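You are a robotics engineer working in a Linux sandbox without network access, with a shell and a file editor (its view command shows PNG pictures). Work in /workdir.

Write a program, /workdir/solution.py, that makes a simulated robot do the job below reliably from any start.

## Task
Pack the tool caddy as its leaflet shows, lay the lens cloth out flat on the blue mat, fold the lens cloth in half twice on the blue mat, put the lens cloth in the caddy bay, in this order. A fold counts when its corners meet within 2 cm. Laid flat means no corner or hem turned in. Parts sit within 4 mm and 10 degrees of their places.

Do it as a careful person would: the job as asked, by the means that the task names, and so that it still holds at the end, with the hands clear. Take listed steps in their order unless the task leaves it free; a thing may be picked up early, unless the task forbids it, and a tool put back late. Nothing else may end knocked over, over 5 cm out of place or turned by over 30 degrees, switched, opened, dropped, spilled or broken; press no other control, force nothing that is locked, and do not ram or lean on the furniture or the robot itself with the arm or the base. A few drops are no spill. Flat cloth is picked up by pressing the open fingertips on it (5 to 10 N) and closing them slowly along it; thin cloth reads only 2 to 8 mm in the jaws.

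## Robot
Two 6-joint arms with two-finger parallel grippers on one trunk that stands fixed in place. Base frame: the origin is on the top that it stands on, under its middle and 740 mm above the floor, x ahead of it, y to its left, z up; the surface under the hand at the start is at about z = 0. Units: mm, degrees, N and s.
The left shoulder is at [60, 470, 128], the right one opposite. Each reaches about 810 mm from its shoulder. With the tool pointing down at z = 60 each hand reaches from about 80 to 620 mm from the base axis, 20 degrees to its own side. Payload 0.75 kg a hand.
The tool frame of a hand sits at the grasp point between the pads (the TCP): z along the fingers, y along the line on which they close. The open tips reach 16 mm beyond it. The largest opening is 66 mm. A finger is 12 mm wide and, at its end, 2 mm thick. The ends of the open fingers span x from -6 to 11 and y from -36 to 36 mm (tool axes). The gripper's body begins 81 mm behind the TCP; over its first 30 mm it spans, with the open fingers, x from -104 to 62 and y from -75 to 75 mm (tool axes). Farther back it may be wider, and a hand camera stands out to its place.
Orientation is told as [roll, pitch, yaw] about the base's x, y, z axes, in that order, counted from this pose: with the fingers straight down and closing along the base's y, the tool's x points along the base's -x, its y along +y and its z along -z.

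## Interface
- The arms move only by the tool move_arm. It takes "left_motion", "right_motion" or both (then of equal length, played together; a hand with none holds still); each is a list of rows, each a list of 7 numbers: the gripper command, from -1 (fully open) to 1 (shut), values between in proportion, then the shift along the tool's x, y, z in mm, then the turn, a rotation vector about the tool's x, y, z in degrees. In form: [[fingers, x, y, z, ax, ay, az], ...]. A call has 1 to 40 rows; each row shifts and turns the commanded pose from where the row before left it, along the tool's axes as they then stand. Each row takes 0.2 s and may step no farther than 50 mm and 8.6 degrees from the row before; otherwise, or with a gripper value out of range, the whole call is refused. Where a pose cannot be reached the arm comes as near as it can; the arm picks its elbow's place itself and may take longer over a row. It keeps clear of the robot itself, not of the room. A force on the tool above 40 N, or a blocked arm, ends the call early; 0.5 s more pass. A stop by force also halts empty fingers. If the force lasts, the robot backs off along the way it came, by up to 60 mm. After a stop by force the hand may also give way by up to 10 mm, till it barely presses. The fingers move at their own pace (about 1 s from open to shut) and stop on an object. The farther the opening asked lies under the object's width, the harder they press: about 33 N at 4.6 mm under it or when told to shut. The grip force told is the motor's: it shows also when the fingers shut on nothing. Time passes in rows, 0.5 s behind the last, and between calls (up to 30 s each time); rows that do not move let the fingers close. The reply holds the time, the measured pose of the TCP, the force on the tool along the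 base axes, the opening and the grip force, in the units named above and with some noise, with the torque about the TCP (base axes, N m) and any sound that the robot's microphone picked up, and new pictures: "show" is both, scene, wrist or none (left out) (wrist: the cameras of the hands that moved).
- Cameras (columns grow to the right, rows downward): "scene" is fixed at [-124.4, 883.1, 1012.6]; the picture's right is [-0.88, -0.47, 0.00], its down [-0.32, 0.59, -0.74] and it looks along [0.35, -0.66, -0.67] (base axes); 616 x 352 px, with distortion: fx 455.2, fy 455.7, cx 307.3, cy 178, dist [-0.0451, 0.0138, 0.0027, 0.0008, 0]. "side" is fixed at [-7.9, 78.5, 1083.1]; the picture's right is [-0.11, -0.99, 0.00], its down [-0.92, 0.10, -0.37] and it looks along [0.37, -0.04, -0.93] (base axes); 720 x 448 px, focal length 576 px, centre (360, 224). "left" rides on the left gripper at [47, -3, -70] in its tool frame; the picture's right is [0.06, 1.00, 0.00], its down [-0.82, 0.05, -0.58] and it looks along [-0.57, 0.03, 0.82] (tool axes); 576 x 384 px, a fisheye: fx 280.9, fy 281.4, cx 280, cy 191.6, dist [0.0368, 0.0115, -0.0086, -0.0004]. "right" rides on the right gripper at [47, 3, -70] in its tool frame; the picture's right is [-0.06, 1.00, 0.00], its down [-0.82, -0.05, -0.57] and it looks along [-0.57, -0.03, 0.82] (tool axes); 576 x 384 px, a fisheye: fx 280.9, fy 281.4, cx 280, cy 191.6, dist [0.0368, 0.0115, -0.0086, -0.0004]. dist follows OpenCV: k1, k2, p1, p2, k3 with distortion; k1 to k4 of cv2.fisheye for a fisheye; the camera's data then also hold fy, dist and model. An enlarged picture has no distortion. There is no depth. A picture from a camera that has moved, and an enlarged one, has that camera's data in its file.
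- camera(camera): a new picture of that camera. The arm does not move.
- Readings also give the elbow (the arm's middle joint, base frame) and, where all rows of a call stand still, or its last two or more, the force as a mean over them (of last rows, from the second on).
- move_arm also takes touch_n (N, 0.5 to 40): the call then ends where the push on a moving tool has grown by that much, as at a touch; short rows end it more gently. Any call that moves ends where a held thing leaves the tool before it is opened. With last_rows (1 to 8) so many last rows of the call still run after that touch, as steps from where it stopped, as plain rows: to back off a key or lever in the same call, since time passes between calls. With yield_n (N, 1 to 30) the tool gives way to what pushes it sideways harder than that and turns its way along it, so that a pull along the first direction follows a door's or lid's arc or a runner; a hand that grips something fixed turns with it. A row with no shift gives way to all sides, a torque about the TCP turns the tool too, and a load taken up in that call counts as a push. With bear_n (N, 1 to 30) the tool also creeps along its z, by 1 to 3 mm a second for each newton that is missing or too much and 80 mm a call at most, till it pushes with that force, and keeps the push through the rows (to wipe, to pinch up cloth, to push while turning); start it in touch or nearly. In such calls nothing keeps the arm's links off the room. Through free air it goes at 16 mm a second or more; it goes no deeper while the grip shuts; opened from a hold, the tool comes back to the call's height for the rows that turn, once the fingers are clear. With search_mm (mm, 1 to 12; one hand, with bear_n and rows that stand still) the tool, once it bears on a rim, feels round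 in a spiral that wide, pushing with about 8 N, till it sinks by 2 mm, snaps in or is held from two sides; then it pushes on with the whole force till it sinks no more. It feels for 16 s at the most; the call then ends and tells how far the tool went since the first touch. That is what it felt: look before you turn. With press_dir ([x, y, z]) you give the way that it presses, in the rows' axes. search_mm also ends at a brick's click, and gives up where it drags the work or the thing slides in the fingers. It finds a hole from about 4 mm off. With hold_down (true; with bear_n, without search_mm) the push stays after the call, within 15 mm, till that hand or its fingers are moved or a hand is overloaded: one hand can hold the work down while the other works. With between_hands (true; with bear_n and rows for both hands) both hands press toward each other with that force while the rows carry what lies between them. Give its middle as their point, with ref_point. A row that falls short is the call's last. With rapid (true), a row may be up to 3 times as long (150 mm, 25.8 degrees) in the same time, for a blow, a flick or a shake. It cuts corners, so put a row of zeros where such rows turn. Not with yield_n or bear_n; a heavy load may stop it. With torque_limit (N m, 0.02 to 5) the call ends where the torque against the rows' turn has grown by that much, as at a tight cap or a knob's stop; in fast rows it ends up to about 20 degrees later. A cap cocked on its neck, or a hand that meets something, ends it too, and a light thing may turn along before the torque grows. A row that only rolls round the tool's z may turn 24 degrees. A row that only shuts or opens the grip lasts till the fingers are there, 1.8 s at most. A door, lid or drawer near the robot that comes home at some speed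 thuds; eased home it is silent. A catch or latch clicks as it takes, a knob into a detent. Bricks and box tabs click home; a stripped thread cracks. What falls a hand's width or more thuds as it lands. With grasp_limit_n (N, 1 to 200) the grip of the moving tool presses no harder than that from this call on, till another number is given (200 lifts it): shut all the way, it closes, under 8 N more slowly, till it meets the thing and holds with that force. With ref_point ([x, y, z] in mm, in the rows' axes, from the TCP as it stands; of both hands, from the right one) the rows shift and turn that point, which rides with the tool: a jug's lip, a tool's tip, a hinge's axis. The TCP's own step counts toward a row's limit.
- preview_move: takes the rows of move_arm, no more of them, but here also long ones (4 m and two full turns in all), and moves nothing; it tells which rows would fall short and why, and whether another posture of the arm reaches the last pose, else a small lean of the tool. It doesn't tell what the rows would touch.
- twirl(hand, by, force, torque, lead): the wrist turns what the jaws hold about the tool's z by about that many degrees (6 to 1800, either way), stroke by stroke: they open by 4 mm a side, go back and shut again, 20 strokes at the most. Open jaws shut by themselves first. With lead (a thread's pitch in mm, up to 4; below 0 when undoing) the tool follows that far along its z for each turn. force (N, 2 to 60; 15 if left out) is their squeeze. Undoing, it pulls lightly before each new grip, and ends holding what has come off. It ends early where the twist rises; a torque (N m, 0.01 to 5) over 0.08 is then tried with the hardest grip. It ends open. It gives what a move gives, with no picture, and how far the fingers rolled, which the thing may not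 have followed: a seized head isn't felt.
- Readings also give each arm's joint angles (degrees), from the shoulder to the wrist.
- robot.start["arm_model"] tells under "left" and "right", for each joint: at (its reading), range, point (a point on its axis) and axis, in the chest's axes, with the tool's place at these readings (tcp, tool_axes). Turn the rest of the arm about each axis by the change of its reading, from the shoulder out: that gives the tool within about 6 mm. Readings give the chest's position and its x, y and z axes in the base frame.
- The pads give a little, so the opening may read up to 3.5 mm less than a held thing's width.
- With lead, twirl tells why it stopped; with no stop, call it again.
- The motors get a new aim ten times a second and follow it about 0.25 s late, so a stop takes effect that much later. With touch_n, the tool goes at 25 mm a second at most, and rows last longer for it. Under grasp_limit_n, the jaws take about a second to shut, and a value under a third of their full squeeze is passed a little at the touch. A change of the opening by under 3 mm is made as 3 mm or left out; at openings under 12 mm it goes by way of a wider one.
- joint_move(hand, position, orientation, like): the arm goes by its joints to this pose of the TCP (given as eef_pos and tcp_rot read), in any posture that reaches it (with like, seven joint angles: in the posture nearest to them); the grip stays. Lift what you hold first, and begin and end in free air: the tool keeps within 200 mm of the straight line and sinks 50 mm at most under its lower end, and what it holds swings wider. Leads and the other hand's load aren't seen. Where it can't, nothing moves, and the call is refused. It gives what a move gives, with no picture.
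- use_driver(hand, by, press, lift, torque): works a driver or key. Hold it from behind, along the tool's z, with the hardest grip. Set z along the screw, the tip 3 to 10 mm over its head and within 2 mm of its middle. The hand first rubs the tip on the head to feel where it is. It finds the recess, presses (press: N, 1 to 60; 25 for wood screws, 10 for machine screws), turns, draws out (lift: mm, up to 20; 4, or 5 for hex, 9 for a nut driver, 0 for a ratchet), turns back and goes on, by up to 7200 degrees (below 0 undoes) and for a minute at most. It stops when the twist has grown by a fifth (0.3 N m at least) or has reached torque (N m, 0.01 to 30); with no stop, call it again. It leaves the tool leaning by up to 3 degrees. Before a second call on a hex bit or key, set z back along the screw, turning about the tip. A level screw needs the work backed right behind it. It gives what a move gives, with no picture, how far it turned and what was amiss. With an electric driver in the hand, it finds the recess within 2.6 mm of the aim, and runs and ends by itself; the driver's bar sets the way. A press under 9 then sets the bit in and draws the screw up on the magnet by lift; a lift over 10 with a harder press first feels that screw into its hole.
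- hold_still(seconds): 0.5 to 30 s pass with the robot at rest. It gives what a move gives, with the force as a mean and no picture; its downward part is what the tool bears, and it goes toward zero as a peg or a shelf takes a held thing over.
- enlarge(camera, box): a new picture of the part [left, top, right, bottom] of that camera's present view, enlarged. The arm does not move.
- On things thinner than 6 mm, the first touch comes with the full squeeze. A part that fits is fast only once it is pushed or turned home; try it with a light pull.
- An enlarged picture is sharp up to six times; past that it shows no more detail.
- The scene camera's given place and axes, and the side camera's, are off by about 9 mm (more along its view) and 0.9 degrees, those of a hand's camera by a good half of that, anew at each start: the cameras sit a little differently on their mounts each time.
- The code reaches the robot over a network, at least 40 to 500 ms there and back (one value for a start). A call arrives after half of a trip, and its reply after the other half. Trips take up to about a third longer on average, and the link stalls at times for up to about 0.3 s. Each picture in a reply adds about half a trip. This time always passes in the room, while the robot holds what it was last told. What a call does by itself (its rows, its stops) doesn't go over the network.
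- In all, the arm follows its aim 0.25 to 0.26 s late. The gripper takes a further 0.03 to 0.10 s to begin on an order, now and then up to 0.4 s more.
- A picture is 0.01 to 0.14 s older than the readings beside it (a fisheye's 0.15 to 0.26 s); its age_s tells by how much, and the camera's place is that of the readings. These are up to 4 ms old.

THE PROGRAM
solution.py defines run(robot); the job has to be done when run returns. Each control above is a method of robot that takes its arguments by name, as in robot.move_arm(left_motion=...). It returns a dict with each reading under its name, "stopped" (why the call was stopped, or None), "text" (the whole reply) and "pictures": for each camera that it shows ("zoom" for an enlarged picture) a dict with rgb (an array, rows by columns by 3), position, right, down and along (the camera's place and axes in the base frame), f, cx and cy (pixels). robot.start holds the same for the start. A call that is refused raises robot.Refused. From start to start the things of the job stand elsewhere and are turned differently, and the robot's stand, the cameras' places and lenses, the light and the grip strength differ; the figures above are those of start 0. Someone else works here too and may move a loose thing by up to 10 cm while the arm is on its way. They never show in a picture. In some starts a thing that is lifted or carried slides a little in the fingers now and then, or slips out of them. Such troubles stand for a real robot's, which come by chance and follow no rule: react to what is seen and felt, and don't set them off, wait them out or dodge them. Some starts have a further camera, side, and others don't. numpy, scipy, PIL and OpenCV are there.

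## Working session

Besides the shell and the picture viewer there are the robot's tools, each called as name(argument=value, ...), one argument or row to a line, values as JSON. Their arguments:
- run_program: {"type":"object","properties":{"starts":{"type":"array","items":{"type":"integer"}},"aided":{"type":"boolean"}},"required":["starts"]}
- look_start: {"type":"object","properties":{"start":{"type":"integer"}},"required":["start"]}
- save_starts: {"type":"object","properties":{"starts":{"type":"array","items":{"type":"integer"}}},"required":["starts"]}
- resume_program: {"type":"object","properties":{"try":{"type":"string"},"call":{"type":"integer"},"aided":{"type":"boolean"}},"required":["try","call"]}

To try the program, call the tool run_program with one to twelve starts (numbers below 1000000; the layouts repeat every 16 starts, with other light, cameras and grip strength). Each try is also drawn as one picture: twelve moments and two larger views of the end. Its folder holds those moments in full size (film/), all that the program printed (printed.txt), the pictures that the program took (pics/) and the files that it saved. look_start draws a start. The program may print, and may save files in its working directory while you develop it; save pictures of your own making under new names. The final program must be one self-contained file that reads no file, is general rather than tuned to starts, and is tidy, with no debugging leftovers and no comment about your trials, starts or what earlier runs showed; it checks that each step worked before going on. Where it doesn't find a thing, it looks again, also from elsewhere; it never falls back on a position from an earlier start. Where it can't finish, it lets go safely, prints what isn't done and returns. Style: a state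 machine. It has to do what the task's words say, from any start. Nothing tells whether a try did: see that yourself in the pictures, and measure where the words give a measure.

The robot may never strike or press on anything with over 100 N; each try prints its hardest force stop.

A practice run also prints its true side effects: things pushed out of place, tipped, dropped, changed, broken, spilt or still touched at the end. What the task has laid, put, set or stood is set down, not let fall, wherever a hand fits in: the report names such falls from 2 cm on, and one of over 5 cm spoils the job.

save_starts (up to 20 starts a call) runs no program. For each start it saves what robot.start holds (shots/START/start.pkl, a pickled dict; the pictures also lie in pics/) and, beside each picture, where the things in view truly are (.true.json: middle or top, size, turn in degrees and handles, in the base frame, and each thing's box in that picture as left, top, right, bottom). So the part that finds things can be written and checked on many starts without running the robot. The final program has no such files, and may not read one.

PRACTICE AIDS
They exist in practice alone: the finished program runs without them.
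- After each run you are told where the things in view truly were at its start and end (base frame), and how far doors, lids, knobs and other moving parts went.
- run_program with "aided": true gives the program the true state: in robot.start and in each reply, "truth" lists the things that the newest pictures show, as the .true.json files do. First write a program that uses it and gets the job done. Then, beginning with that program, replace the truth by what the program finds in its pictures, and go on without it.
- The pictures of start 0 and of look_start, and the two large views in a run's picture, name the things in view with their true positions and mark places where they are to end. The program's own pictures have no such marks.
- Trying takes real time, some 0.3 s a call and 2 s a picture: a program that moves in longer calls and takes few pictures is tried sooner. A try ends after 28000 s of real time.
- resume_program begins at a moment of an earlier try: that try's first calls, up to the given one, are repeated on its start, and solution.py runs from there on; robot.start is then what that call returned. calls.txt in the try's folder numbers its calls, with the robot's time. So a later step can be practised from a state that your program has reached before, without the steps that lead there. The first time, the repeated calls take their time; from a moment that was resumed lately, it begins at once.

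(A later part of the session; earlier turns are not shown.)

run_program(
  starts=[0,1,2,3,4,5,6,7,8,9,10,11],
  aided=true,
)

```text
start 0: the program ran to its end; ended at 298 s after 101 calls; force stops 0; side effects: sc cloth is still touched; picture: runs/017_start0/film.png
truly, at the start (base frame, mm): solder pump middle [511.0, -397.0, 11.0], turned 91.0 degrees; tip pack middle [489.0, -264.0, 17.0], turned 170.0 degrees; pocket multimeter middle [224.0, -276.0, 15.0], turned -86.0 degrees; meter battery middle [436.0, -285.0, 24.0], turned -5.0 degrees; meter battery middle [322.0, -268.0, 24.0], turned 44.0 degrees; flux bottle middle [621.0, -468.0, 39.0], turned 178.0 degrees; solder spool middle [91.0, -232.0, 15.0], turned -4.0 degrees; tip cleaner middle [152.0, -346.0, 14.0], turned 83.0 degrees; wire spool middle [394.0, -521.0, 17.0], turned -64.0 degrees; wire spool middle [547.0, -254.0, 17.0], turned -142.0 degrees; lens cloth middle [325.0, -440.0, 11.0], its own corners [[203.0, -391.0, 1.0], [212.0, -504.0, 1.0], [451.0, -471.0, 1.0], [439.0, -394.0, 1.0]], 42% lying open; blue mat top [370.0, 190.0, 2.0], turned -90.0 degrees; caddy bay top [482.0, -90.0, 7.0], turned -90.0 degrees; diode box middle [380.0, 395.0, 11.0], turned -86.0 degrees; brown mailer right inner wall middle [320.0, 478.0, 2.0], turned to 0.0 degrees (shut 90.0, open 0.0); brown mailer right back ear middle [402.0, 551.0, 2.0], turned to 0.0 degrees (shut 90.0, open 0.0)
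truly, at the end (base frame, mm): solder pump middle [511.0, -397.0, 11.0], turned 91.0 degrees; tip pack middle [489.0, -264.0, 17.0], turned 170.0 degrees; pocket multimeter middle [224.0, -276.0, 15.0], turned -86.0 degrees; meter battery middle [436.0, -285.0, 24.0], turned -5.0 degrees; meter battery middle [322.0, -268.0, 24.0], turned 44.0 degrees; flux bottle middle [621.0, -468.0, 39.0], turned 178.0 degrees; solder spool middle [91.0, -232.0, 15.0], turned -4.0 degrees; tip cleaner middle [152.0, -346.0, 14.0], turned 83.0 degrees; wire spool middle [394.0, -521.0, 17.0], turned -64.0 degrees; wire spool middle [547.0, -254.0, 17.0], turned -142.0 degrees; lens cloth middle [363.0, 168.0, 13.0], its own corners [[368.0, 291.0, 10.0], [253.0, 227.0, 5.0], [422.0, 61.0, 6.0], [440.0, 79.0, 3.0]], 40% lying open; blue mat top [370.0, 190.0, 2.0], turned -90.0 degrees; caddy bay top [482.0, -90.0, 7.0], turned -90.0 degrees; diode box middle [380.0, 395.0, 11.0], turned -86.0 degrees; relay box middle [270.0, 395.0, 11.0], turned -90.0 degrees; brown mailer right inner wall middle [320.0, 478.0, 2.0], turned to 0.0 degrees (shut 90.0, open 0.0)
truly, parts that move: brown mailer right inner wall turns from 90 (shut) to 0 (open) degrees: 0 at the start, 0 to 0 on the way, 0 at the end; brown mailer right back ear turns from 90 (shut) to 0 (open) degrees: 0 at the start, 0 to 0 on the way, 0 at the end
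{'one': (37, 32, True, 0), 'many': (32, 44, True, 4), 'hover': 4, 'flip': 0} 190
  holds ('r', 3.8)
 [57] strip 242,139,7 244,60,6 476,60,3 474,81,3 0.25 53
LAY
  call 63 move_arm stopped: in row 2 (left hand): the held thing left the tool; the commanded p
  closed ('l', 2.3, np.float64(23.9), np.float64(4.7), np.float64(12.23))
  holds ('l', 2.3)
 [70] fan 369,288,13 256,224,5 425,59,7 443,77,3 0.4 38
  !! far
  closed ('r', 0.0, np.float64(22.1), np.float64(36.1), np.float64(1.52))
  holds ('r', 0.0)
 [81] missed 370,288,11 256,225,5 425,59,6 443,77,3 0.4 37
  !! far
  closed ('r', 0.0, np.float64(22.4), np.float64(41.1), np.float64(2.54))
  holds ('r', 0.0)
 [91] missed 371,289,10 256,225,5 425,59,6 443,77,3 0.4 37
  !! far
  closed ('r', 0.0, np.float64(26.4), np.float64(31.7), np.float64(1.69))
  holds ('r', 0.0)
 [101] missed 371,289,10 256,225,5 425,59,6 443,77,3 0.4 37

start 1: the program ran to its end; ended at 494 s after 159 calls; force stops 0; side effects: none; picture: runs/017_start1/film.png
truly, at the start (base frame, mm): solder pump middle [423.0, -408.0, 11.0], turned -97.0 degrees; tip pack middle [538.0, -457.0, 17.0], turned 162.0 degrees; pocket multimeter middle [241.0, -380.0, 15.0], turned -46.0 degrees; meter battery middle [639.0, -443.0, 24.0], turned -21.0 degrees; meter battery middle [577.0, -504.0, 24.0], turned -34.0 degrees; flux bottle middle [545.0, -391.0, 39.0], turned -72.0 degrees; solder spool middle [342.0, -369.0, 15.0], turned 3.0 degrees; tip cleaner middle [347.0, -437.0, 14.0], turned 28.0 degrees; wire spool middle [484.0, -615.0, 17.0], turned 62.0 degrees; wire spool middle [668.0, -599.0, 17.0], turned -53.0 degrees; lens cloth middle [302.0, -583.0, 9.0], its own corners [[179.0, -535.0, 1.0], [191.0, -646.0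, 1.0], [429.0, -610.0, 1.0], [415.0, -529.0, 1.0]], 42% lying open; blue mat top [370.0, 90.0, 2.0], turned -90.0 degrees; caddy bay top [482.0, -190.0, 7.0], turned -90.0 degrees; brown mailer right back ear middle [401.0, 452.0, 2.0], turned to 0.0 degrees (shut 90.0, open 0.0); brown mailer right outer wall middle [320.0, 443.0, 2.0], turned to -0.0 degrees (shut 90.0, open 0.0); brown mailer right lid wing middle [485.0, 462.0, 2.0], turned to 0.0 degrees (shut 90.0, open 0.0)
truly, at the end (base frame, mm): solder pump middle [423.0, -408.0, 11.0], turned -97.0 degrees; tip pack middle [538.0, -457.0, 17.0], turned 162.0 degrees; pocket multimeter middle [241.0, -380.0, 15.0], turned -46.0 degrees; meter battery middle [639.0, -443.0, 24.0], turned -21.0 degrees; meter battery middle [577.0, -504.0, 24.0], turned -34.0 degrees; flux bottle middle [545.0, -391.0, 39.0], turned -72.0 degrees; solder spool middle [342.0, -369.0, 15.0], turned 3.0 degrees; tip cleaner middle [347.0, -437.0, 14.0], turned 28.0 degrees; wire spool middle [484.0, -615.0, 17.0], turned 62.0 degrees; wire spool middle [668.0, -599.0, 17.0], turned -53.0 degrees; lens cloth middle [492.0, -203.0, 19.0], its own corners [[488.0, -141.0, 9.0], [421.0, -151.0, 15.0], [428.0, -148.0, 17.0], [498.0, -252.0, 8.0]], 23% lying open; blue mat top [370.0, 90.0, 2.0], turned -90.0 degrees; caddy bay top [482.0, -190.0, 7.0], turned -90.0 degrees; relay box middle [270.0, 295.0, 11.0], turned -90.0 degrees; brown mailer right inner wall middle [320.0, 378.0, 2.0], turned to 0.0 degrees (shut 90.0, open 0.0); brown mailer right wall top middle [320.0, 410.0, 2.0], turned to 0.0 degrees (shut 90.0, open 0.0)
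truly, parts that move: brown mailer right back ear turns from 90 (shut) to 0 (open) degrees: 0 at the start, 0 to 0 on the way, 0 at the end; brown mailer right outer wall turns from 90 (shut) to 0 (open) degrees: -0 at the start, -0 to -0 on the way, -0 at the end; brown mailer right lid wing turns from 90 (shut) to 0 (open) degrees: 0 at the start, 0 to 0 on the way, 0 at the end; brown mailer right wall top turns from 90 (shut) to 0 (open) degrees: 0 at the start, 0 to 0 on the way, 0 at the end; brown mailer right inner wall turns from 90 (shut) to 0 (open) degrees: 0 at the start, 0 to 0 on the way, 0 at the end
{'one': (37, 32, True, 0), 'many': (32, 44, True, 4), 'hover': 4, 'flip': 0} 90
  holds ('r', 3.0)
 [57] strip 243,86,3 241,7,3 485,47,3 481,53,3 0.37 48
LAY
  closed ('l', 6.6, np.float64(24.0), np.float64(4.7), np.float64(8.45))
  holds ('l', 1.8)
 [65] fan 383,257,2 250,60,6 485,48,3 456,58,3 0.59 33
  call 71 move_arm stopped: in row 5 (right hand): the held thing left the tool; the commanded 
  closed ('r', 1.8, np.float64(22.2), np.float64(4.4), np.float64(10.75))
  holds ('r', 1.8)
  hang [  3. 210.   4.] -8.8 9.1 1.8 1.8
 [87] laid 471,195,9 459,-33,20 222,-37,3 228,203,3 0.98 20
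  sides [243. 230. 238. 241.]
LAY
  plan [('l', 88, 0, [0, 0, 0, 0, 0, 0, 0, 0, 0]), ('r', 91, 0, [0, 0, 0, 0, 0, 0, 0, 0, 2])]
  closed ('l', 2.1, np.float64(34.4), np.float64(3.5), np.float64(9.51)) ('r', 2.1, np.float64(30.4), np.float64(3.6), np.float64(8.43))
  holds ('l', 2.1) ('r', 2.1)
  hang [  1. 220.   1.] -1.2 7.6 2.1 2.1
 [106] laid 245,216,3 232,-25,3 473,-38,3 480,198,5 0.98 13
  sides [236. 242. 241. 237.]
FOLD1
  plan [('l', -2, 0, [0, 0, 0, 10, 0, 0, 0, 0, 0]), ('r', -2, 4, [10, 15, 14, 4, 5, 9, 15, 19, 31])]
  closed ('l', 1.8, np.float64(33.7), np.float64(3.3), np.float64(2.53)) ('r', 1.8, np.float64(33.6), np.float64(3.1), np.float64(8.47))
  holds ('l', 1.8) ('r', 1.8)
 [117] pulled 228,77,3 222,-101,87 468,-101,77 464,70,9 0.73 109
 [119] down 227,75,3 220,32,3 461,27,4 463,70,9 0.46 27
 [126] fold1 226,75,3 222,78,13 456,81,24 466,71,8 0.49 24
RESULT1 [-4.  3. 10.] [-10.  10.  16.]
  plan [('l', 90, -16, [16, 16, 16, 16, 16, 16, 16, 16]), ('r', -90, -16, [16, 16, 16, 16, 16, 16, 16, 16])]
  closed ('l', 9.0, np.float64(31.6), np.float64(4.9), np.float64(2.07)) ('r', 1.8, np.float64(32.9), np.float64(4.2), np.float64(1.36))
  holds ('l', 9.0) ('r', 1.8)
 [137] up 226,75,3 221,78,13 337,71,100 399,-1,3 0.34 100
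 [145] fold2 226,75,3 221,79,13 231,82,11 337,8,22 0.28 30
RESULT2 136
  plan [('r', 45, 0, [0, 0, 0, 0, 2, 0, 0, 0, 0])]
  closed ('r', 2.1, np.float64(40.2), np.float64(4.1), np.float64(1.1))
  holds ('r', 2.1)
 [153] hangs 228,72,3 323,-19,165 330,-13,152 355,-12,4 0.28 165
 [155] in bay 490,-138,8 445,-157,39 452,-151,25 500,-248,8 0.22 61
 [159] end 490,-138,9 423,-148,15 430,-145,17 500,-249,8 0.23 58
RESULT3 127 [-22.  17.  12.]

start 2: the program crashed; ended at 319 s after 97 calls; force stops 0; side effects: sc cloth is still touched; picture: runs/017_start2/film.png
truly, at the start (base frame, mm): solder pump middle [672.0, -514.0, 11.0], turned -151.0 degrees; tip pack middle [537.0, -615.0, 17.0], turned -52.0 degrees; pocket multimeter middle [335.0, -388.0, 15.0], turned -175.0 degrees; meter battery middle [278.0, -461.0, 24.0], turned -153.0 degrees; meter battery middle [532.0, -348.0, 24.0], turned -49.0 degrees; flux bottle middle [455.0, -382.0, 39.0], turned 19.0 degrees; solder spool middle [510.0, -482.0, 15.0], turned 141.0 degrees; tip cleaner middle [68.0, -244.0, 14.0], turned 169.0 degrees; wire spool middle [421.0, -461.0, 17.0], turned 30.0 degrees; wire spool middle [499.0, -559.0, 17.0], turned -15.0 degrees; lens cloth middle [309.0, -583.0, 11.0], its own corners [[191.0, -524.0, 1.0], [191.0, -637.0, 1.0], [432.0, -622.0, 1.0], [426.0, -541.0, 1.0]], 42% lying open; blue mat top [370.0, 90.0, 2.0], turned -90.0 degrees; caddy bay top [482.0, -190.0, 7.0], turned -90.0 degrees; tool caddy middle [392.0, -190.0, 14.0], turned -90.0 degrees; relay box middle [270.0, 295.0, 11.0], turned -90.0 degrees; diode box middle [380.0, 295.0, 11.0], turned -86.0 degrees
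truly, at the end (base frame, mm): solder pump middle [672.0, -514.0, 11.0], turned -151.0 degrees; tip pack middle [537.0, -615.0, 17.0], turned -52.0 degrees; pocket multimeter middle [335.0, -388.0, 15.0], turned -175.0 degrees; meter battery middle [278.0, -461.0, 24.0], turned -153.0 degrees; meter battery middle [532.0, -348.0, 24.0], turned -49.0 degrees; flux bottle middle [455.0, -382.0, 39.0], turned 19.0 degrees; solder spool middle [510.0, -482.0, 15.0], turned 141.0 degrees; tip cleaner middle [68.0, -244.0, 14.0], turned 169.0 degrees; wire spool middle [421.0, -461.0, 17.0], turned 30.0 degrees; wire spool middle [499.0, -559.0, 17.0], turned -15.0 degrees; lens cloth middle [366.0, 63.0, 16.0], its own corners [[437.0, 199.0, 11.0], [441.0, -41.0, 5.0], [293.0, -65.0, 46.0], [270.0, 173.0, 47.0]], 79% lying open; blue mat top [370.0, 90.0, 2.0], turned -90.0 degrees; caddy bay top [482.0, -190.0, 7.0], turned -90.0 degrees; relay box middle [270.0, 295.0, 11.0], turned -90.0 degrees; tool caddy middle [392.0, -190.0, 14.0], turned -90.0 degrees; diode box middle [380.0, 295.0, 11.0], turned -86.0 degrees
truly, parts that move: brown mailer right outer wall turns from 90 (shut) to 0 (open) degrees: -0 at the start, -0 to -0 on the way, -0 at the end; brown mailer right wall top turns from 90 (shut) to 0 (open) degrees: 0 at the start, 0 to 0 on the way, 0 at the end; brown mailer right inner wall turns from 90 (shut) to 0 (open) degrees: 0 at the start, 0 to 0 on the way, 0 at the end; brown mailer right front ear turns from 90 (shut) to 0 (open) degrees: -0 at the start, -0 to -0 on the way, -0 at the end
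{'one': (30, 42, True, 2), 'many': (32, 44, True, 4), 'hover': 3, 'flip': 1} 90
  holds ('r', 3.5)
 [58] strip 249,102,3 239,6,3 484,15,3 483,44,7 0.4 31
LAY
  call 64 move_arm stopped: in row 3 (left hand): the held thing left the tool; the commanded p
  closed ('l', 1.7, np.float64(23.5), np.float64(4.5), np.float64(14.91))
  holds ('l', 1.7)
 [72] fan 408,260,1 252,86,3 479,14,3 461,50,3 0.54 33
  closed ('r', 1.7, np.float64(21.7), np.float64(5.0), np.float64(5.79))
  holds ('r', 1.7)
  hang [  2. 212.   5.] -9.4 14.6 1.7 1.7
 [88] laid 452,197,8 456,-39,5 274,-72,3 247,172,3 0.87 23
  sides [206. 237. 185. 247.]
LAY
  plan [('l', -83, 0, [0, 0, 0, 0, 0, 0, 0, 0, 0]), ('r', -80, 0, [0, 0, 0, 0, 0, 0, 0, 0, 0])]
  closed ('l', 1.7, np.float64(26.8), np.float64(3.5), np.float64(9.86)) ('r', 1.7, np.float64(25.3), np.float64(3.8), np.float64(13.26))
  holds ('l', 1.7) ('r', 1.7)
Traceback (most recent call last):
  File "solution.py", line 1126, in run
    try: trial(robot)
         ~~~~~^^^^^^^
  File "solution.py", line 1339, in trial
    lead(w,holds,{a:t[:3] for a,t in T.items()},pace=28); print('  hang',(L.tip-R.tip).round(),L.force[1],R.force[1],L.opening,R.opening)
    ~~~~^^^^^^^^^^^^^^^^^^^^^^^^^^^^^^^^^^^^^^^^^^^^^^^^
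  File "solution.py", line 1256, in lead
    return together(w,{a:[h.pose(p,opening) for p in tracks[a]] for a,h in holds.items()},**k)
  File "solution.py", line 1143, in together
    n=max(len(a.line(last[a],g[i],pace)) for a,g in goals.items())
  File "solution.py", line 1143, in <genexpr>
    n=max(len(a.line(last[a],g[i],pace)) for a,g in goals.items())
              ~~~~~~^^^^^^^^^^^^^^^^^^^
  File "solution.py", line 653, in line
    a, b = self._polar(start), self._polar(end)
                               ~~~~~~~~~~~^^^^^
  File "solution.py", line 643, in _polar
    offset = pose[:3, 3] - self.shoulder
             ~~~~^^^^^^^
TypeError: 'NoneType' object is not subscriptable

start 3: the program ran to its end; ended at 545 s after 180 calls; force stops 0; side effects: none; picture: runs/017_start3/film.png
truly, at the start (base frame, mm): solder pump middle [458.0, -351.0, 11.0], turned -91.0 degrees; tip pack middle [428.0, -565.0, 17.0], turned 172.0 degrees; pocket multimeter middle [121.0, -300.0, 15.0], turned -65.0 degrees; meter battery middle [501.0, -455.0, 24.0], turned 43.0 degrees; meter battery middle [531.0, -319.0, 24.0], turned -20.0 degrees; flux bottle middle [398.0, -382.0, 39.0], turned 126.0 degrees; solder spool middle [323.0, -344.0, 15.0], turned 113.0 degrees; tip cleaner middle [507.0, -389.0, 14.0], turned 89.0 degrees; wire spool middle [353.0, -282.0, 17.0], turned -88.0 degrees; wire spool middle [652.0, -392.0, 17.0], turned 71.0 degrees; lens cloth middle [330.0, -523.0, 12.0], its own corners [[204.0, -484.0, 1.0], [224.0, -597.0, 1.0], [458.0, -540.0, 1.0], [439.0, -465.0, 1.0]], 42% lying open; blue mat top [370.0, 140.0, 2.0], turned -90.0 degrees; caddy bay top [482.0, -140.0, 7.0], turned -90.0 degrees; brown mailer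 right back ear middle [401.0, 502.0, 2.0], turned to 0.0 degrees (shut 90.0, open 0.0); brown mailer right wall top middle [320.0, 460.0, 2.0], turned to 0.0 degrees (shut 90.0, open 0.0); brown mailer right outer wall middle [320.0, 493.0, 2.0], turned to -0.0 degrees (shut 90.0, open 0.0)
truly, at the end (base frame, mm): solder pump middle [458.0, -351.0, 11.0], turned -91.0 degrees; tip pack middle [428.0, -563.0, 17.0], turned 168.0 degrees; pocket multimeter middle [121.0, -300.0, 15.0], turned -65.0 degrees; meter battery middle [501.0, -455.0, 24.0], turned 43.0 degrees; meter battery middle [531.0, -319.0, 24.0], turned -20.0 degrees; flux bottle middle [398.0, -382.0, 39.0], turned 126.0 degrees; solder spool middle [323.0, -344.0, 15.0], turned 113.0 degrees; tip cleaner middle [507.0, -389.0, 14.0], turned 89.0 degrees; wire spool middle [353.0, -282.0, 17.0], turned -88.0 degrees; wire spool middle [652.0, -392.0, 17.0], turned 71.0 degrees; lens cloth middle [486.0, -151.0, 14.0], its own corners [[446.0, -80.0, 13.0], [433.0, -90.0, 12.0], [435.0, -90.0, 10.0], [499.0, -67.0, 8.0]], 29% lying open; blue mat top [370.0, 140.0, 2.0], turned -90.0 degrees; caddy bay top [482.0, -140.0, 7.0], turned -90.0 degrees; relay box middle [270.0, 345.0, 11.0], turned -90.0 degrees; brown mailer right inner wall middle [320.0, 428.0, 2.0], turned to 0.0 degrees (shut 90.0, open 0.0); brown mailer right wall top middle [320.0, 460.0, 2.0], turned to 0.0 degrees (shut 90.0, open 0.0)
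truly, parts that move: brown mailer right back ear turns from 90 (shut) to 0 (open) degrees: 0 at the start, 0 to 0 on the way, 0 at the end; brown mailer right wall top turns from 90 (shut) to 0 (open) degrees: 0 at the start, 0 to 0 on the way, 0 at the end; brown mailer right outer wall turns from 90 (shut) to 0 (open) degrees: -0 at the start, -0 to -0 on the way, -0 at the end; brown mailer right inner wall turns from 90 (shut) to 0 (open) degrees: 0 at the start, 0 to 0 on the way, 0 at the end
float64(5.0), np.float64(19.87))
  holds ('l', 1.6)
 [71] fan 385,311,1 245,136,20 456,41,3 458,112,3 0.54 35
  call 76 move_arm stopped: in row 5 (right hand): the held thing left the tool; the commanded 
  closed ('r', 1.6, np.float64(20.0), np.float64(5.0), np.float64(10.38))
  holds ('r', 1.6)
  hang [  3. 210.   4.] -9.7 15.8 1.6 1.6
 [94] laid 473,246,23 492,14,18 256,-7,3 239,232,3 0.94 23
  sides [235. 233. 237. 241.]
LAY
  plan [('l', -87, 4, [4, 4, 4, 4, 4, 4, 4, 4, 4]), ('r', 95, 8, [8, 8, 10, 8, 8, 8, 8, 10, 12])]
  closed ('l', 2.4, np.float64(33.1), np.float64(4.7), np.float64(9.31)) ('r', 6.5, np.float64(32.7), np.float64(5.2), np.float64(4.19))
  holds ('l', 2.4) ('r', 1.4)
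  hang [  1. 221.   0.] -0.9 -2.8 2.4 1.4
 [111] laid 222,261,3 229,14,3 464,12,7 466,247,17 0.97 17
  sides [245. 247. 235. 235.]
LAY
  plan [('l', -93, 4, [4, 4, 4, 4, 4, 4, 4, 4, 4]), ('r', 90, 8, [8, 8, 10, 8, 8, 8, 8, 10, 12])]
  closed ('l', 2.4, np.float64(32.8), np.float64(4.5), np.float64(9.97)) ('r', 1.9, np.float64(31.8), np.float64(4.5), np.float64(3.43))
  holds ('l', 2.2) ('r', 1.9)
  hang [  3. 221.  -0.] -1.2 1.2 2.2 1.9
 [128] laid 471,248,10 469,20,16 227,3,3 226,248,3 0.96 17
  sides [245. 228. 243. 245.]
FOLD1
  plan [('r', 0, 0, [0, 0, 0, 0, 0, 0, 0, 0, 16]), ('l', 0, 4, [6, 4, 6, 25, 17, 9, 4, 4, 4])]
  closed ('r', 8.9, np.float64(35.5), np.float64(3.5), np.float64(5.82)) ('l', 2.2, np.float64(32.6), np.float64(4.8), np.float64(2.33))
  holds ('r', 1.4) ('l', 2.2)
 [138] pulled 486,132,9 474,-57,86 227,-48,84 244,142,3 0.8 100
 [140] down 487,134,10 489,87,4 242,105,8 244,137,3 0.49 20
 [147] fold1 490,137,5 484,135,10 243,131,14 244,137,3 0.5 15
RESULT1 [-1. -6. 11.] [-6. -2.  5.]
  plan [('l', 90, -16, [16, 16, 16, 16, 16, 16, 16, 16]), ('r', -90, -12, [26, 15, 12, 12, 12, 12, 12, 12])]
  closed ('l', 1.6, np.float64(29.1), np.float64(6.4), np.float64(2.41)) ('r', 1.6, np.float64(27.6), np.float64(7.6), np.float64(3.02))
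  holds ('l', 1.6) ('r', 1.6)
 [158] up 365,133,90 364,126,106 245,135,14 244,137,3 0.32 106
 [166] fold2 239,127,10 235,127,7 235,133,9 244,137,3 0.28 21
RESULT2 13
  plan [('r', 45, 0, [16, 11, 12, 11, 9, 4, 0, 0, 0])]
  closed ('r', 2.7, np.float64(37.2), np.float64(6.2), np.float64(1.67))
  holds ('r', 2.7)
 [174] hangs 347,39,162 333,29,154 336,33,149 267,141,3 0.23 162
 [176] in bay 465,-94,39 451,-107,33 454,-104,27 502,-65,8 0.27 39
 [180] end 449,-78,13 436,-88,12 438,-88,10 502,-65,8 0.29 36
RESULT3 70 [-29.  57.  11.]

start 4: the program ran to its end; ended at 351 s after 122 calls; force stops 2, the hardest at 43 N; side effects: sc cloth is still touched; picture: runs/017_start4/film.png
truly, at the start (base frame, mm): solder pump middle [493.0, -337.0, 11.0], turned -108.0 degrees; tip pack middle [680.0, -432.0, 17.0], turned -110.0 degrees; pocket multimeter middle [138.0, -254.0, 15.0], turned 172.0 degrees; meter battery middle [424.0, -335.0, 24.0], turned 77.0 degrees; meter battery middle [663.0, -506.0, 24.0], turned 47.0 degrees; flux bottle middle [621.0, -559.0, 39.0], turned -159.0 degrees; solder spool middle [341.0, -307.0, 15.0], turned -98.0 degrees; tip cleaner middle [235.0, -310.0, 14.0], turned 118.0 degrees; wire spool middle [517.0, -540.0, 17.0], turned -167.0 degrees; wire spool middle [473.0, -475.0, 17.0], turned -99.0 degrees; lens cloth middle [300.0, -533.0, 11.0], its own corners [[177.0, -484.0, 1.0], [188.0, -598.0, 1.0], [426.0, -560.0, 1.0], [413.0, -481.0, 1.0]], 42% lying open; blue mat top [370.0, 140.0, 2.0], turned -90.0 degrees; caddy bay top [482.0, -140.0, 7.0], turned -90.0 degrees; tool caddy middle [392.0, -140.0, 14.0], turned -90.0 degrees; relay box middle [270.0, 345.0, 11.0], turned -90.0 degrees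; diode box middle [380.0, 345.0, 11.0], turned -86.0 degrees
truly, at the end (base frame, mm): solder pump middle [493.0, -337.0, 11.0], turned -108.0 degrees; tip pack middle [680.0, -432.0, 17.0], turned -110.0 degrees; pocket multimeter middle [138.0, -254.0, 15.0], turned 172.0 degrees; meter battery middle [424.0, -335.0, 24.0], turned 77.0 degrees; meter battery middle [663.0, -506.0, 24.0], turned 47.0 degrees; flux bottle middle [621.0, -559.0, 39.0], turned -159.0 degrees; solder spool middle [341.0, -307.0, 15.0], turned -98.0 degrees; tip cleaner middle [235.0, -310.0, 14.0], turned 118.0 degrees; wire spool middle [517.0, -540.0, 17.0], turned -167.0 degrees; wire spool middle [473.0, -475.0, 17.0], turned -99.0 degrees; lens cloth middle [201.0, 135.0, 12.0], its own corners [[183.0, 217.0, 2.0], [210.0, 40.0, 5.0], [186.0, 34.0, 7.0], [240.0, 163.0, 3.0]], 31% lying open; blue mat top [370.0, 140.0, 2.0], turned -90.0 degrees; caddy bay top [482.0, -140.0, 7.0], turned -90.0 degrees; relay box middle [270.0, 345.0, 11.0], turned -90.0 degrees; tool caddy middle [392.0, -140.0, 14.0], turned -90.0 degrees; diode box middle [380.0, 345.0, 11.0], turned -86.0 degrees
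truly, parts that move: brown mailer right inner wall turns from 90 (shut) to 0 (open) degrees: 0 at the start, 0 to 0 on the way, 0 at the end; brown mailer right wall top turns from 90 (shut) to 0 (open) degrees: 0 at the start, 0 to 0 on the way, 0 at the end; brown mailer right outer wall turns from 90 (shut) to 0 (open) degrees: -0 at the start, -0 to -0 on the way, -0 at the end
{'one': (30, 42, True, 2), 'many': (32, 44, True, 4), 'hover': 3, 'flip': 1} 140
  holds ('r', 2.6)
 [56] strip 239,141,4 244,36,3 475,55,3 479,98,3 0.39 44
LAY
  closed ('l', 6.6, np.float64(21.3), np.float64(5.1), np.float64(10.15))
  holds ('l', 1.5)
 [64] fan 372,321,3 257,207,26 441,59,3 450,92,3 0.52 28
  !! far
  closed ('r', 3.3, np.float64(22.1), np.float64(6.9), np.float64(8.31))
  holds ('r', 1.8)
  call 73 move_arm stopped: in row 13 (right hand): the force on the tool passed its limit at 4
  hang [ 17. 146.  -8.] -6.3 1.1 1.5 1.8
  call 76 move_arm stopped: in row 5 (left hand): the force on the tool passed its limit at 43 
 [86] laid 163,223,2 202,35,8 185,36,10 238,164,3 0.31 51
  sides [ 95. 192.  17. 139.]
LAY
  call 92 move_arm stopped: in row 5 (left hand): the held thing left the tool; the commanded p
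  closed ('l', 1.5, np.float64(25.3), np.float64(4.2), np.float64(11.21))
  holds ('l', 1.5)
 [99] fan 181,220,2 209,42,5 186,36,8 239,165,3 0.31 51
  closed ('r', 0.0, np.float64(26.5), np.float64(1.9), np.float64(16.13))
  holds ('r', 0.0)
 [108] missed 182,219,2 209,42,5 185,36,8 239,165,3 0.31 51
  closed ('r', 0.0, np.float64(23.5), np.float64(2.0), np.float64(14.28))
  holds ('r', 0.0)
 [115] missed 182,219,2 209,42,5 185,36,7 239,165,3 0.31 51
  closed ('r', 0.0, np.float64(27.4), np.float64(2.1), np.float64(12.78))
  holds ('r', 0.0)
 [122] missed 182,219,2 209,42,5 185,36,7 239,165,3 0.31 52

start 5: the program ran to its end; ended at 306 s after 100 calls; force stops 0; side effects: sc cloth is still touched; picture: runs/017_start5/film.png
truly, at the start (base frame, mm): solder pump middle [439.0, -313.0, 11.0], turned -93.0 degrees; tip pack middle [446.0, -495.0, 17.0], turned -10.0 degrees; pocket multimeter middle [310.0, -254.0, 15.0], turned -165.0 degrees; meter battery middle [184.0, -344.0, 24.0], turned -108.0 degrees; meter battery middle [538.0, -531.0, 24.0], turned 104.0 degrees; flux bottle middle [673.0, -387.0, 39.0], turned -160.0 degrees; solder spool middle [126.0, -315.0, 15.0], turned 118.0 degrees; tip cleaner middle [507.0, -291.0, 14.0], turned -162.0 degrees; wire spool middle [527.0, -421.0, 17.0], turned -87.0 degrees; wire spool middle [576.0, -388.0, 17.0], turned 83.0 degrees; lens cloth middle [298.0, -471.0, 12.0], its own corners [[179.0, -413.0, 1.0], [181.0, -527.0, 1.0], [422.0, -507.0, 1.0], [414.0, -428.0, 1.0]], 42% lying open; blue mat top [370.0, 190.0, 2.0], turned -90.0 degrees; caddy bay top [482.0, -90.0, 7.0], turned -90.0 degrees; diode box middle [380.0, 395.0, 11.0], turned -86.0 degrees; brown mailer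 right inner wall middle [320.0, 478.0, 2.0], turned to 0.0 degrees (shut 90.0, open 0.0); brown mailer right back ear middle [402.0, 551.0, 2.0], turned to 0.0 degrees (shut 90.0, open 0.0)
truly, at the end (base frame, mm): solder pump middle [439.0, -313.0, 11.0], turned -93.0 degrees; tip pack middle [446.0, -495.0, 17.0], turned -10.0 degrees; pocket multimeter middle [310.0, -254.0, 15.0], turned -165.0 degrees; meter battery middle [184.0, -344.0, 24.0], turned -108.0 degrees; meter battery middle [538.0, -531.0, 24.0], turned 104.0 degrees; flux bottle middle [673.0, -387.0, 39.0], turned -160.0 degrees; solder spool middle [126.0, -315.0, 15.0], turned 118.0 degrees; tip cleaner middle [507.0, -291.0, 14.0], turned -162.0 degrees; wire spool middle [527.0, -421.0, 17.0], turned -87.0 degrees; wire spool middle [576.0, -388.0, 17.0], turned 83.0 degrees; lens cloth middle [381.0, 172.0, 13.0], its own corners [[403.0, 305.0, 3.0], [303.0, 258.0, 3.0], [423.0, 49.0, 3.0], [449.0, 88.0, 3.0]], 39% lying open; blue mat top [370.0, 190.0, 2.0], turned -90.0 degrees; caddy bay top [482.0, -90.0, 7.0], turned -90.0 degrees; diode box middle [380.0, 395.0, 11.0], turned -86.0 degrees; relay box middle [270.0, 395.0, 11.0], turned -90.0 degrees; brown mailer right inner wall middle [320.0, 478.0, 2.0], turned to 0.0 degrees (shut 90.0, open 0.0)
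truly, parts that move: brown mailer right inner wall turns from 90 (shut) to 0 (open) degrees: 0 at the start, 0 to 0 on the way, 0 at the end; brown mailer right back ear turns from 90 (shut) to 0 (open) degrees: 0 at the start, 0 to 0 on the way, 0 at the end
{'one': (30, 42, True, 2), 'many': (32, 44, True, 4), 'hover': 3, 'flip': 1} 190
  holds ('r', 3.4)
 [56] strip 251,181,3 231,74,3 474,73,3 475,91,3 0.36 43
LAY
  call 61 move_arm stopped: in row 3 (left hand): the held thing left the tool; the commanded p
  closed ('l', 1.7, np.float64(23.5), np.float64(5.3), np.float64(15.86))
  holds ('l', 1.7)
 [69] fan 398,310,3 299,260,3 420,53,3 446,92,3 0.39 40
  !! far
  closed ('r', 0.0, np.float64(63.3), np.float64(58.2), np.float64(-1.25))
  holds ('r', 0.0)
 [80] missed 399,309,3 299,260,3 420,53,3 446,92,3 0.39 40
  !! far
  closed ('r', 0.0, np.float64(65.0), np.float64(38.6), np.float64(0.64))
  holds ('r', 0.0)
 [90] missed 399,309,3 299,260,3 420,53,3 446,92,3 0.39 40
  !! far
  closed ('r', 0.0, np.float64(69.5), np.float64(12.5), np.float64(-0.81))
  holds ('r', 0.0)
 [100] missed 399,309,3 299,261,3 420,53,3 446,92,3 0.39 40

start 6: the program crashed; ended at 292 s after 93 calls; force stops 0; side effects: sc cloth is still touched; picture: runs/017_start6/film.png
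truly, at the start (base frame, mm): solder pump middle [428.0, -392.0, 11.0], turned 4.0 degrees; tip pack middle [570.0, -544.0, 17.0], turned -81.0 degrees; pocket multimeter middle [75.0, -260.0, 15.0], turned -152.0 degrees; meter battery middle [547.0, -495.0, 24.0], turned -94.0 degrees; meter battery middle [462.0, -331.0, 24.0], turned 77.0 degrees; flux bottle middle [492.0, -504.0, 39.0], turned -119.0 degrees; solder spool middle [250.0, -359.0, 15.0], turned 111.0 degrees; tip cleaner middle [645.0, -440.0, 14.0], turned 8.0 degrees; wire spool middle [361.0, -333.0, 17.0], turned -117.0 degrees; wire spool middle [706.0, -495.0, 17.0], turned 53.0 degrees; lens cloth middle [325.0, -540.0, 11.0], its own corners [[203.0, -491.0, 1.0], [212.0, -603.0, 1.0], [452.0, -571.0, 1.0], [439.0, -493.0, 1.0]], 42% lying open; blue mat top [370.0, 90.0, 2.0], turned -90.0 degrees; caddy bay top [482.0, -190.0, 7.0], turned -90.0 degrees; tool caddy middle [392.0, -190.0, 14.0], turned -90.0 degrees; relay box middle [270.0, 295.0, 11.0], turned -90.0 degrees; diode box middle [380.0, 295.0, 11.0], turned -86.0 degrees
truly, at the end (base frame, mm): solder pump middle [428.0, -392.0, 11.0], turned 4.0 degrees; tip pack middle [570.0, -544.0, 17.0], turned -81.0 degrees; pocket multimeter middle [75.0, -260.0, 15.0], turned -152.0 degrees; meter battery middle [547.0, -495.0, 24.0], turned -94.0 degrees; meter battery middle [462.0, -331.0, 24.0], turned 77.0 degrees; flux bottle middle [492.0, -504.0, 39.0], turned -119.0 degrees; solder spool middle [250.0, -359.0, 15.0], turned 111.0 degrees; tip cleaner middle [645.0, -440.0, 14.0], turned 8.0 degrees; wire spool middle [361.0, -333.0, 17.0], turned -117.0 degrees; wire spool middle [706.0, -495.0, 17.0], turned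 53.0 degrees; lens cloth middle [336.0, 70.0, 17.0], its own corners [[447.0, 199.0, 5.0], [435.0, -33.0, 23.0], [269.0, -56.0, 44.0], [242.0, 181.0, 36.0]], 80% lying open; blue mat top [370.0, 90.0, 2.0], turned -90.0 degrees; caddy bay top [482.0, -190.0, 7.0], turned -90.0 degrees; relay box middle [270.0, 295.0, 11.0], turned -90.0 degrees; tool caddy middle [392.0, -190.0, 14.0], turned -90.0 degrees; diode box middle [380.0, 295.0, 11.0], turned -86.0 degrees
truly, parts that move: brown mailer right outer wall turns from 90 (shut) to 0 (open) degrees: -0 at the start, -0 to -0 on the way, -0 at the end; brown mailer right wall top turns from 90 (shut) to 0 (open) degrees: 0 at the start, 0 to 0 on the way, 0 at the end; brown mailer right inner wall turns from 90 (shut) to 0 (open) degrees: 0 at the start, 0 to 0 on the way, 0 at the end
{'one': (37, 32, False, 0), 'many': (40, 50, False, 4), 'hover': 4, 'flip': 1} 90
  holds ('r', 3.4)
 [56] strip 243,100,3 241,-3,3 482,33,3 478,58,3 0.39 33
LAY
  call 62 move_arm stopped: in row 5 (left hand): the held thing left the tool; the commanded p
  closed ('l', 1.7, np.float64(24.2), np.float64(4.3), np.float64(13.06))
  holds ('l', 1.7)
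 [69] fan 388,271,1 249,80,11 479,35,4 435,59,3 0.59 33
  closed ('r', 1.7, np.float64(21.5), np.float64(6.4), np.float64(9.03))
  holds ('r', 1.7)
  hang [ -0. 212.   2.] -7.3 10.0 1.7 1.7
 [85] laid 469,201,5 463,-28,23 250,-49,3 227,180,3 0.93 25
  sides [244. 231. 215. 231.]
LAY
  plan [('l', -85, 0, [0, 0, 0, 0, 0, 0, 0, 0, 0]), ('r', -84, 0, [0, 0, 0, 0, 0, 0, 0, 0, 0])]
  closed ('l', 1.7, np.float64(23.0), np.float64(3.3), np.float64(7.21)) ('r', 8.5, np.float64(23.4), np.float64(4.9), np.float64(5.33))
  holds ('l', 1.7) ('r', 8.3)
Traceback (most recent call last):
  File "solution.py", line 1126, in run
    try: trial(robot)
         ~~~~~^^^^^^^
  File "solution.py", line 1339, in trial
    lead(w,holds,{a:t[:3] for a,t in T.items()},pace=28); print('  hang',(L.tip-R.tip).round(),L.force[1],R.force[1],L.opening,R.opening)
    ~~~~^^^^^^^^^^^^^^^^^^^^^^^^^^^^^^^^^^^^^^^^^^^^^^^^
  File "solution.py", line 1256, in lead
    return together(w,{a:[h.pose(p,opening) for p in tracks[a]] for a,h in holds.items()},**k)
  File "solution.py", line 1143, in together
    n=max(len(a.line(last[a],g[i],pace)) for a,g in goals.items())
  File "solution.py", line 1143, in <genexpr>
    n=max(len(a.line(last[a],g[i],pace)) for a,g in goals.items())
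              ~~~~~~^^^^^^^^^^^^^^^^^^^
  File "solution.py", line 653, in line
    a, b = self._polar(start), self._polar(end)
                               ~~~~~~~~~~~^^^^^
  File "solution.py", line 643, in _polar
    offset = pose[:3, 3] - self.shoulder
             ~~~~^^^^^^^
TypeError: 'NoneType' object is not subscriptable

start 7: the program ran to its end; ended at 481 s after 167 calls; force stops 0; side effects: none; picture: runs/017_start7/film.png
truly, at the start (base frame, mm): solder pump middle [439.0, -334.0, 11.0], turned 82.0 degrees; tip pack middle [306.0, -396.0, 17.0], turned 36.0 degrees; pocket multimeter middle [261.0, -314.0, 15.0], turned -94.0 degrees; meter battery middle [509.0, -326.0, 24.0], turned 45.0 degrees; meter battery middle [357.0, -298.0, 24.0], turned 82.0 degrees; flux bottle middle [641.0, -431.0, 39.0], turned 127.0 degrees; solder spool middle [94.0, -228.0, 15.0], turned 65.0 degrees; tip cleaner middle [370.0, -390.0, 14.0], turned 106.0 degrees; wire spool middle [550.0, -503.0, 17.0], turned -24.0 degrees; wire spool middle [115.0, -356.0, 17.0], turned 94.0 degrees; lens cloth middle [378.0, -514.0, 11.0], its own corners [[261.0, -452.0, 1.0], [260.0, -566.0, 1.0], [501.0, -552.0, 1.0], [495.0, -473.0, 1.0]], 42% lying open; blue mat top [370.0, 140.0, 2.0], turned -90.0 degrees; caddy bay top [482.0, -140.0, 7.0], turned -90.0 degrees; tool caddy middle [392.0, -140.0, 14.0], turned -90.0 degrees; relay box middle [270.0, 345.0, 11.0], turned -90.0 degrees; diode box middle [380.0, 345.0, 11.0], turned -86.0 degrees
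truly, at the end (base frame, mm): solder pump middle [439.0, -334.0, 11.0], turned 82.0 degrees; tip pack middle [306.0, -396.0, 17.0], turned 36.0 degrees; pocket multimeter middle [261.0, -314.0, 15.0], turned -94.0 degrees; meter battery middle [509.0, -326.0, 24.0], turned 45.0 degrees; meter battery middle [357.0, -298.0, 24.0], turned 82.0 degrees; flux bottle middle [641.0, -431.0, 39.0], turned 127.0 degrees; solder spool middle [94.0, -228.0, 15.0], turned 65.0 degrees; tip cleaner middle [370.0, -390.0, 14.0], turned 106.0 degrees; wire spool middle [632.0, -543.0, 17.0], turned -15.0 degrees; wire spool middle [115.0, -356.0, 17.0], turned 94.0 degrees; lens cloth middle [437.0, -65.0, 18.0], its own corners [[319.0, 40.0, 8.0], [412.0, 18.0, 11.0], [514.0, -169.0, 39.0], [460.0, -70.0, 8.0]], 43% lying open; blue mat top [370.0, 140.0, 2.0], turned -90.0 degrees; caddy bay top [482.0, -140.0, 7.0], turned -90.0 degrees; relay box middle [270.0, 345.0, 11.0], turned -90.0 degrees; brown mailer right inner wall middle [320.0, 428.0, 2.0], turned to 0.0 degrees (shut 90.0, open 0.0); brown mailer right wall top middle [320.0, 460.0, 2.0], turned to 0.0 degrees (shut 90.0, open 0.0)
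truly, parts that move: brown mailer right inner wall turns from 90 (shut) to 0 (open) degrees: 0 at the start, 0 to 0 on the way, 0 at the end; brown mailer right wall top turns from 90 (shut) to 0 (open) degrees: 0 at the start, 0 to 0 on the way, 0 at the end; brown mailer right outer wall turns from 90 (shut) to 0 (open) degrees: -0 at the start, -0 to -0 on the way, -0 at the end
{'one': (37, 32, False, 0), 'many': (40, 50, False, 4), 'hover': 4, 'flip': 1} 140
  holds ('r', 4.2)
 [57] strip 245,155,3 234,31,3 471,100,3 481,99,4 0.39 35
LAY
  closed ('l', 2.1, np.float64(23.6), np.float64(5.9), np.float64(16.21))
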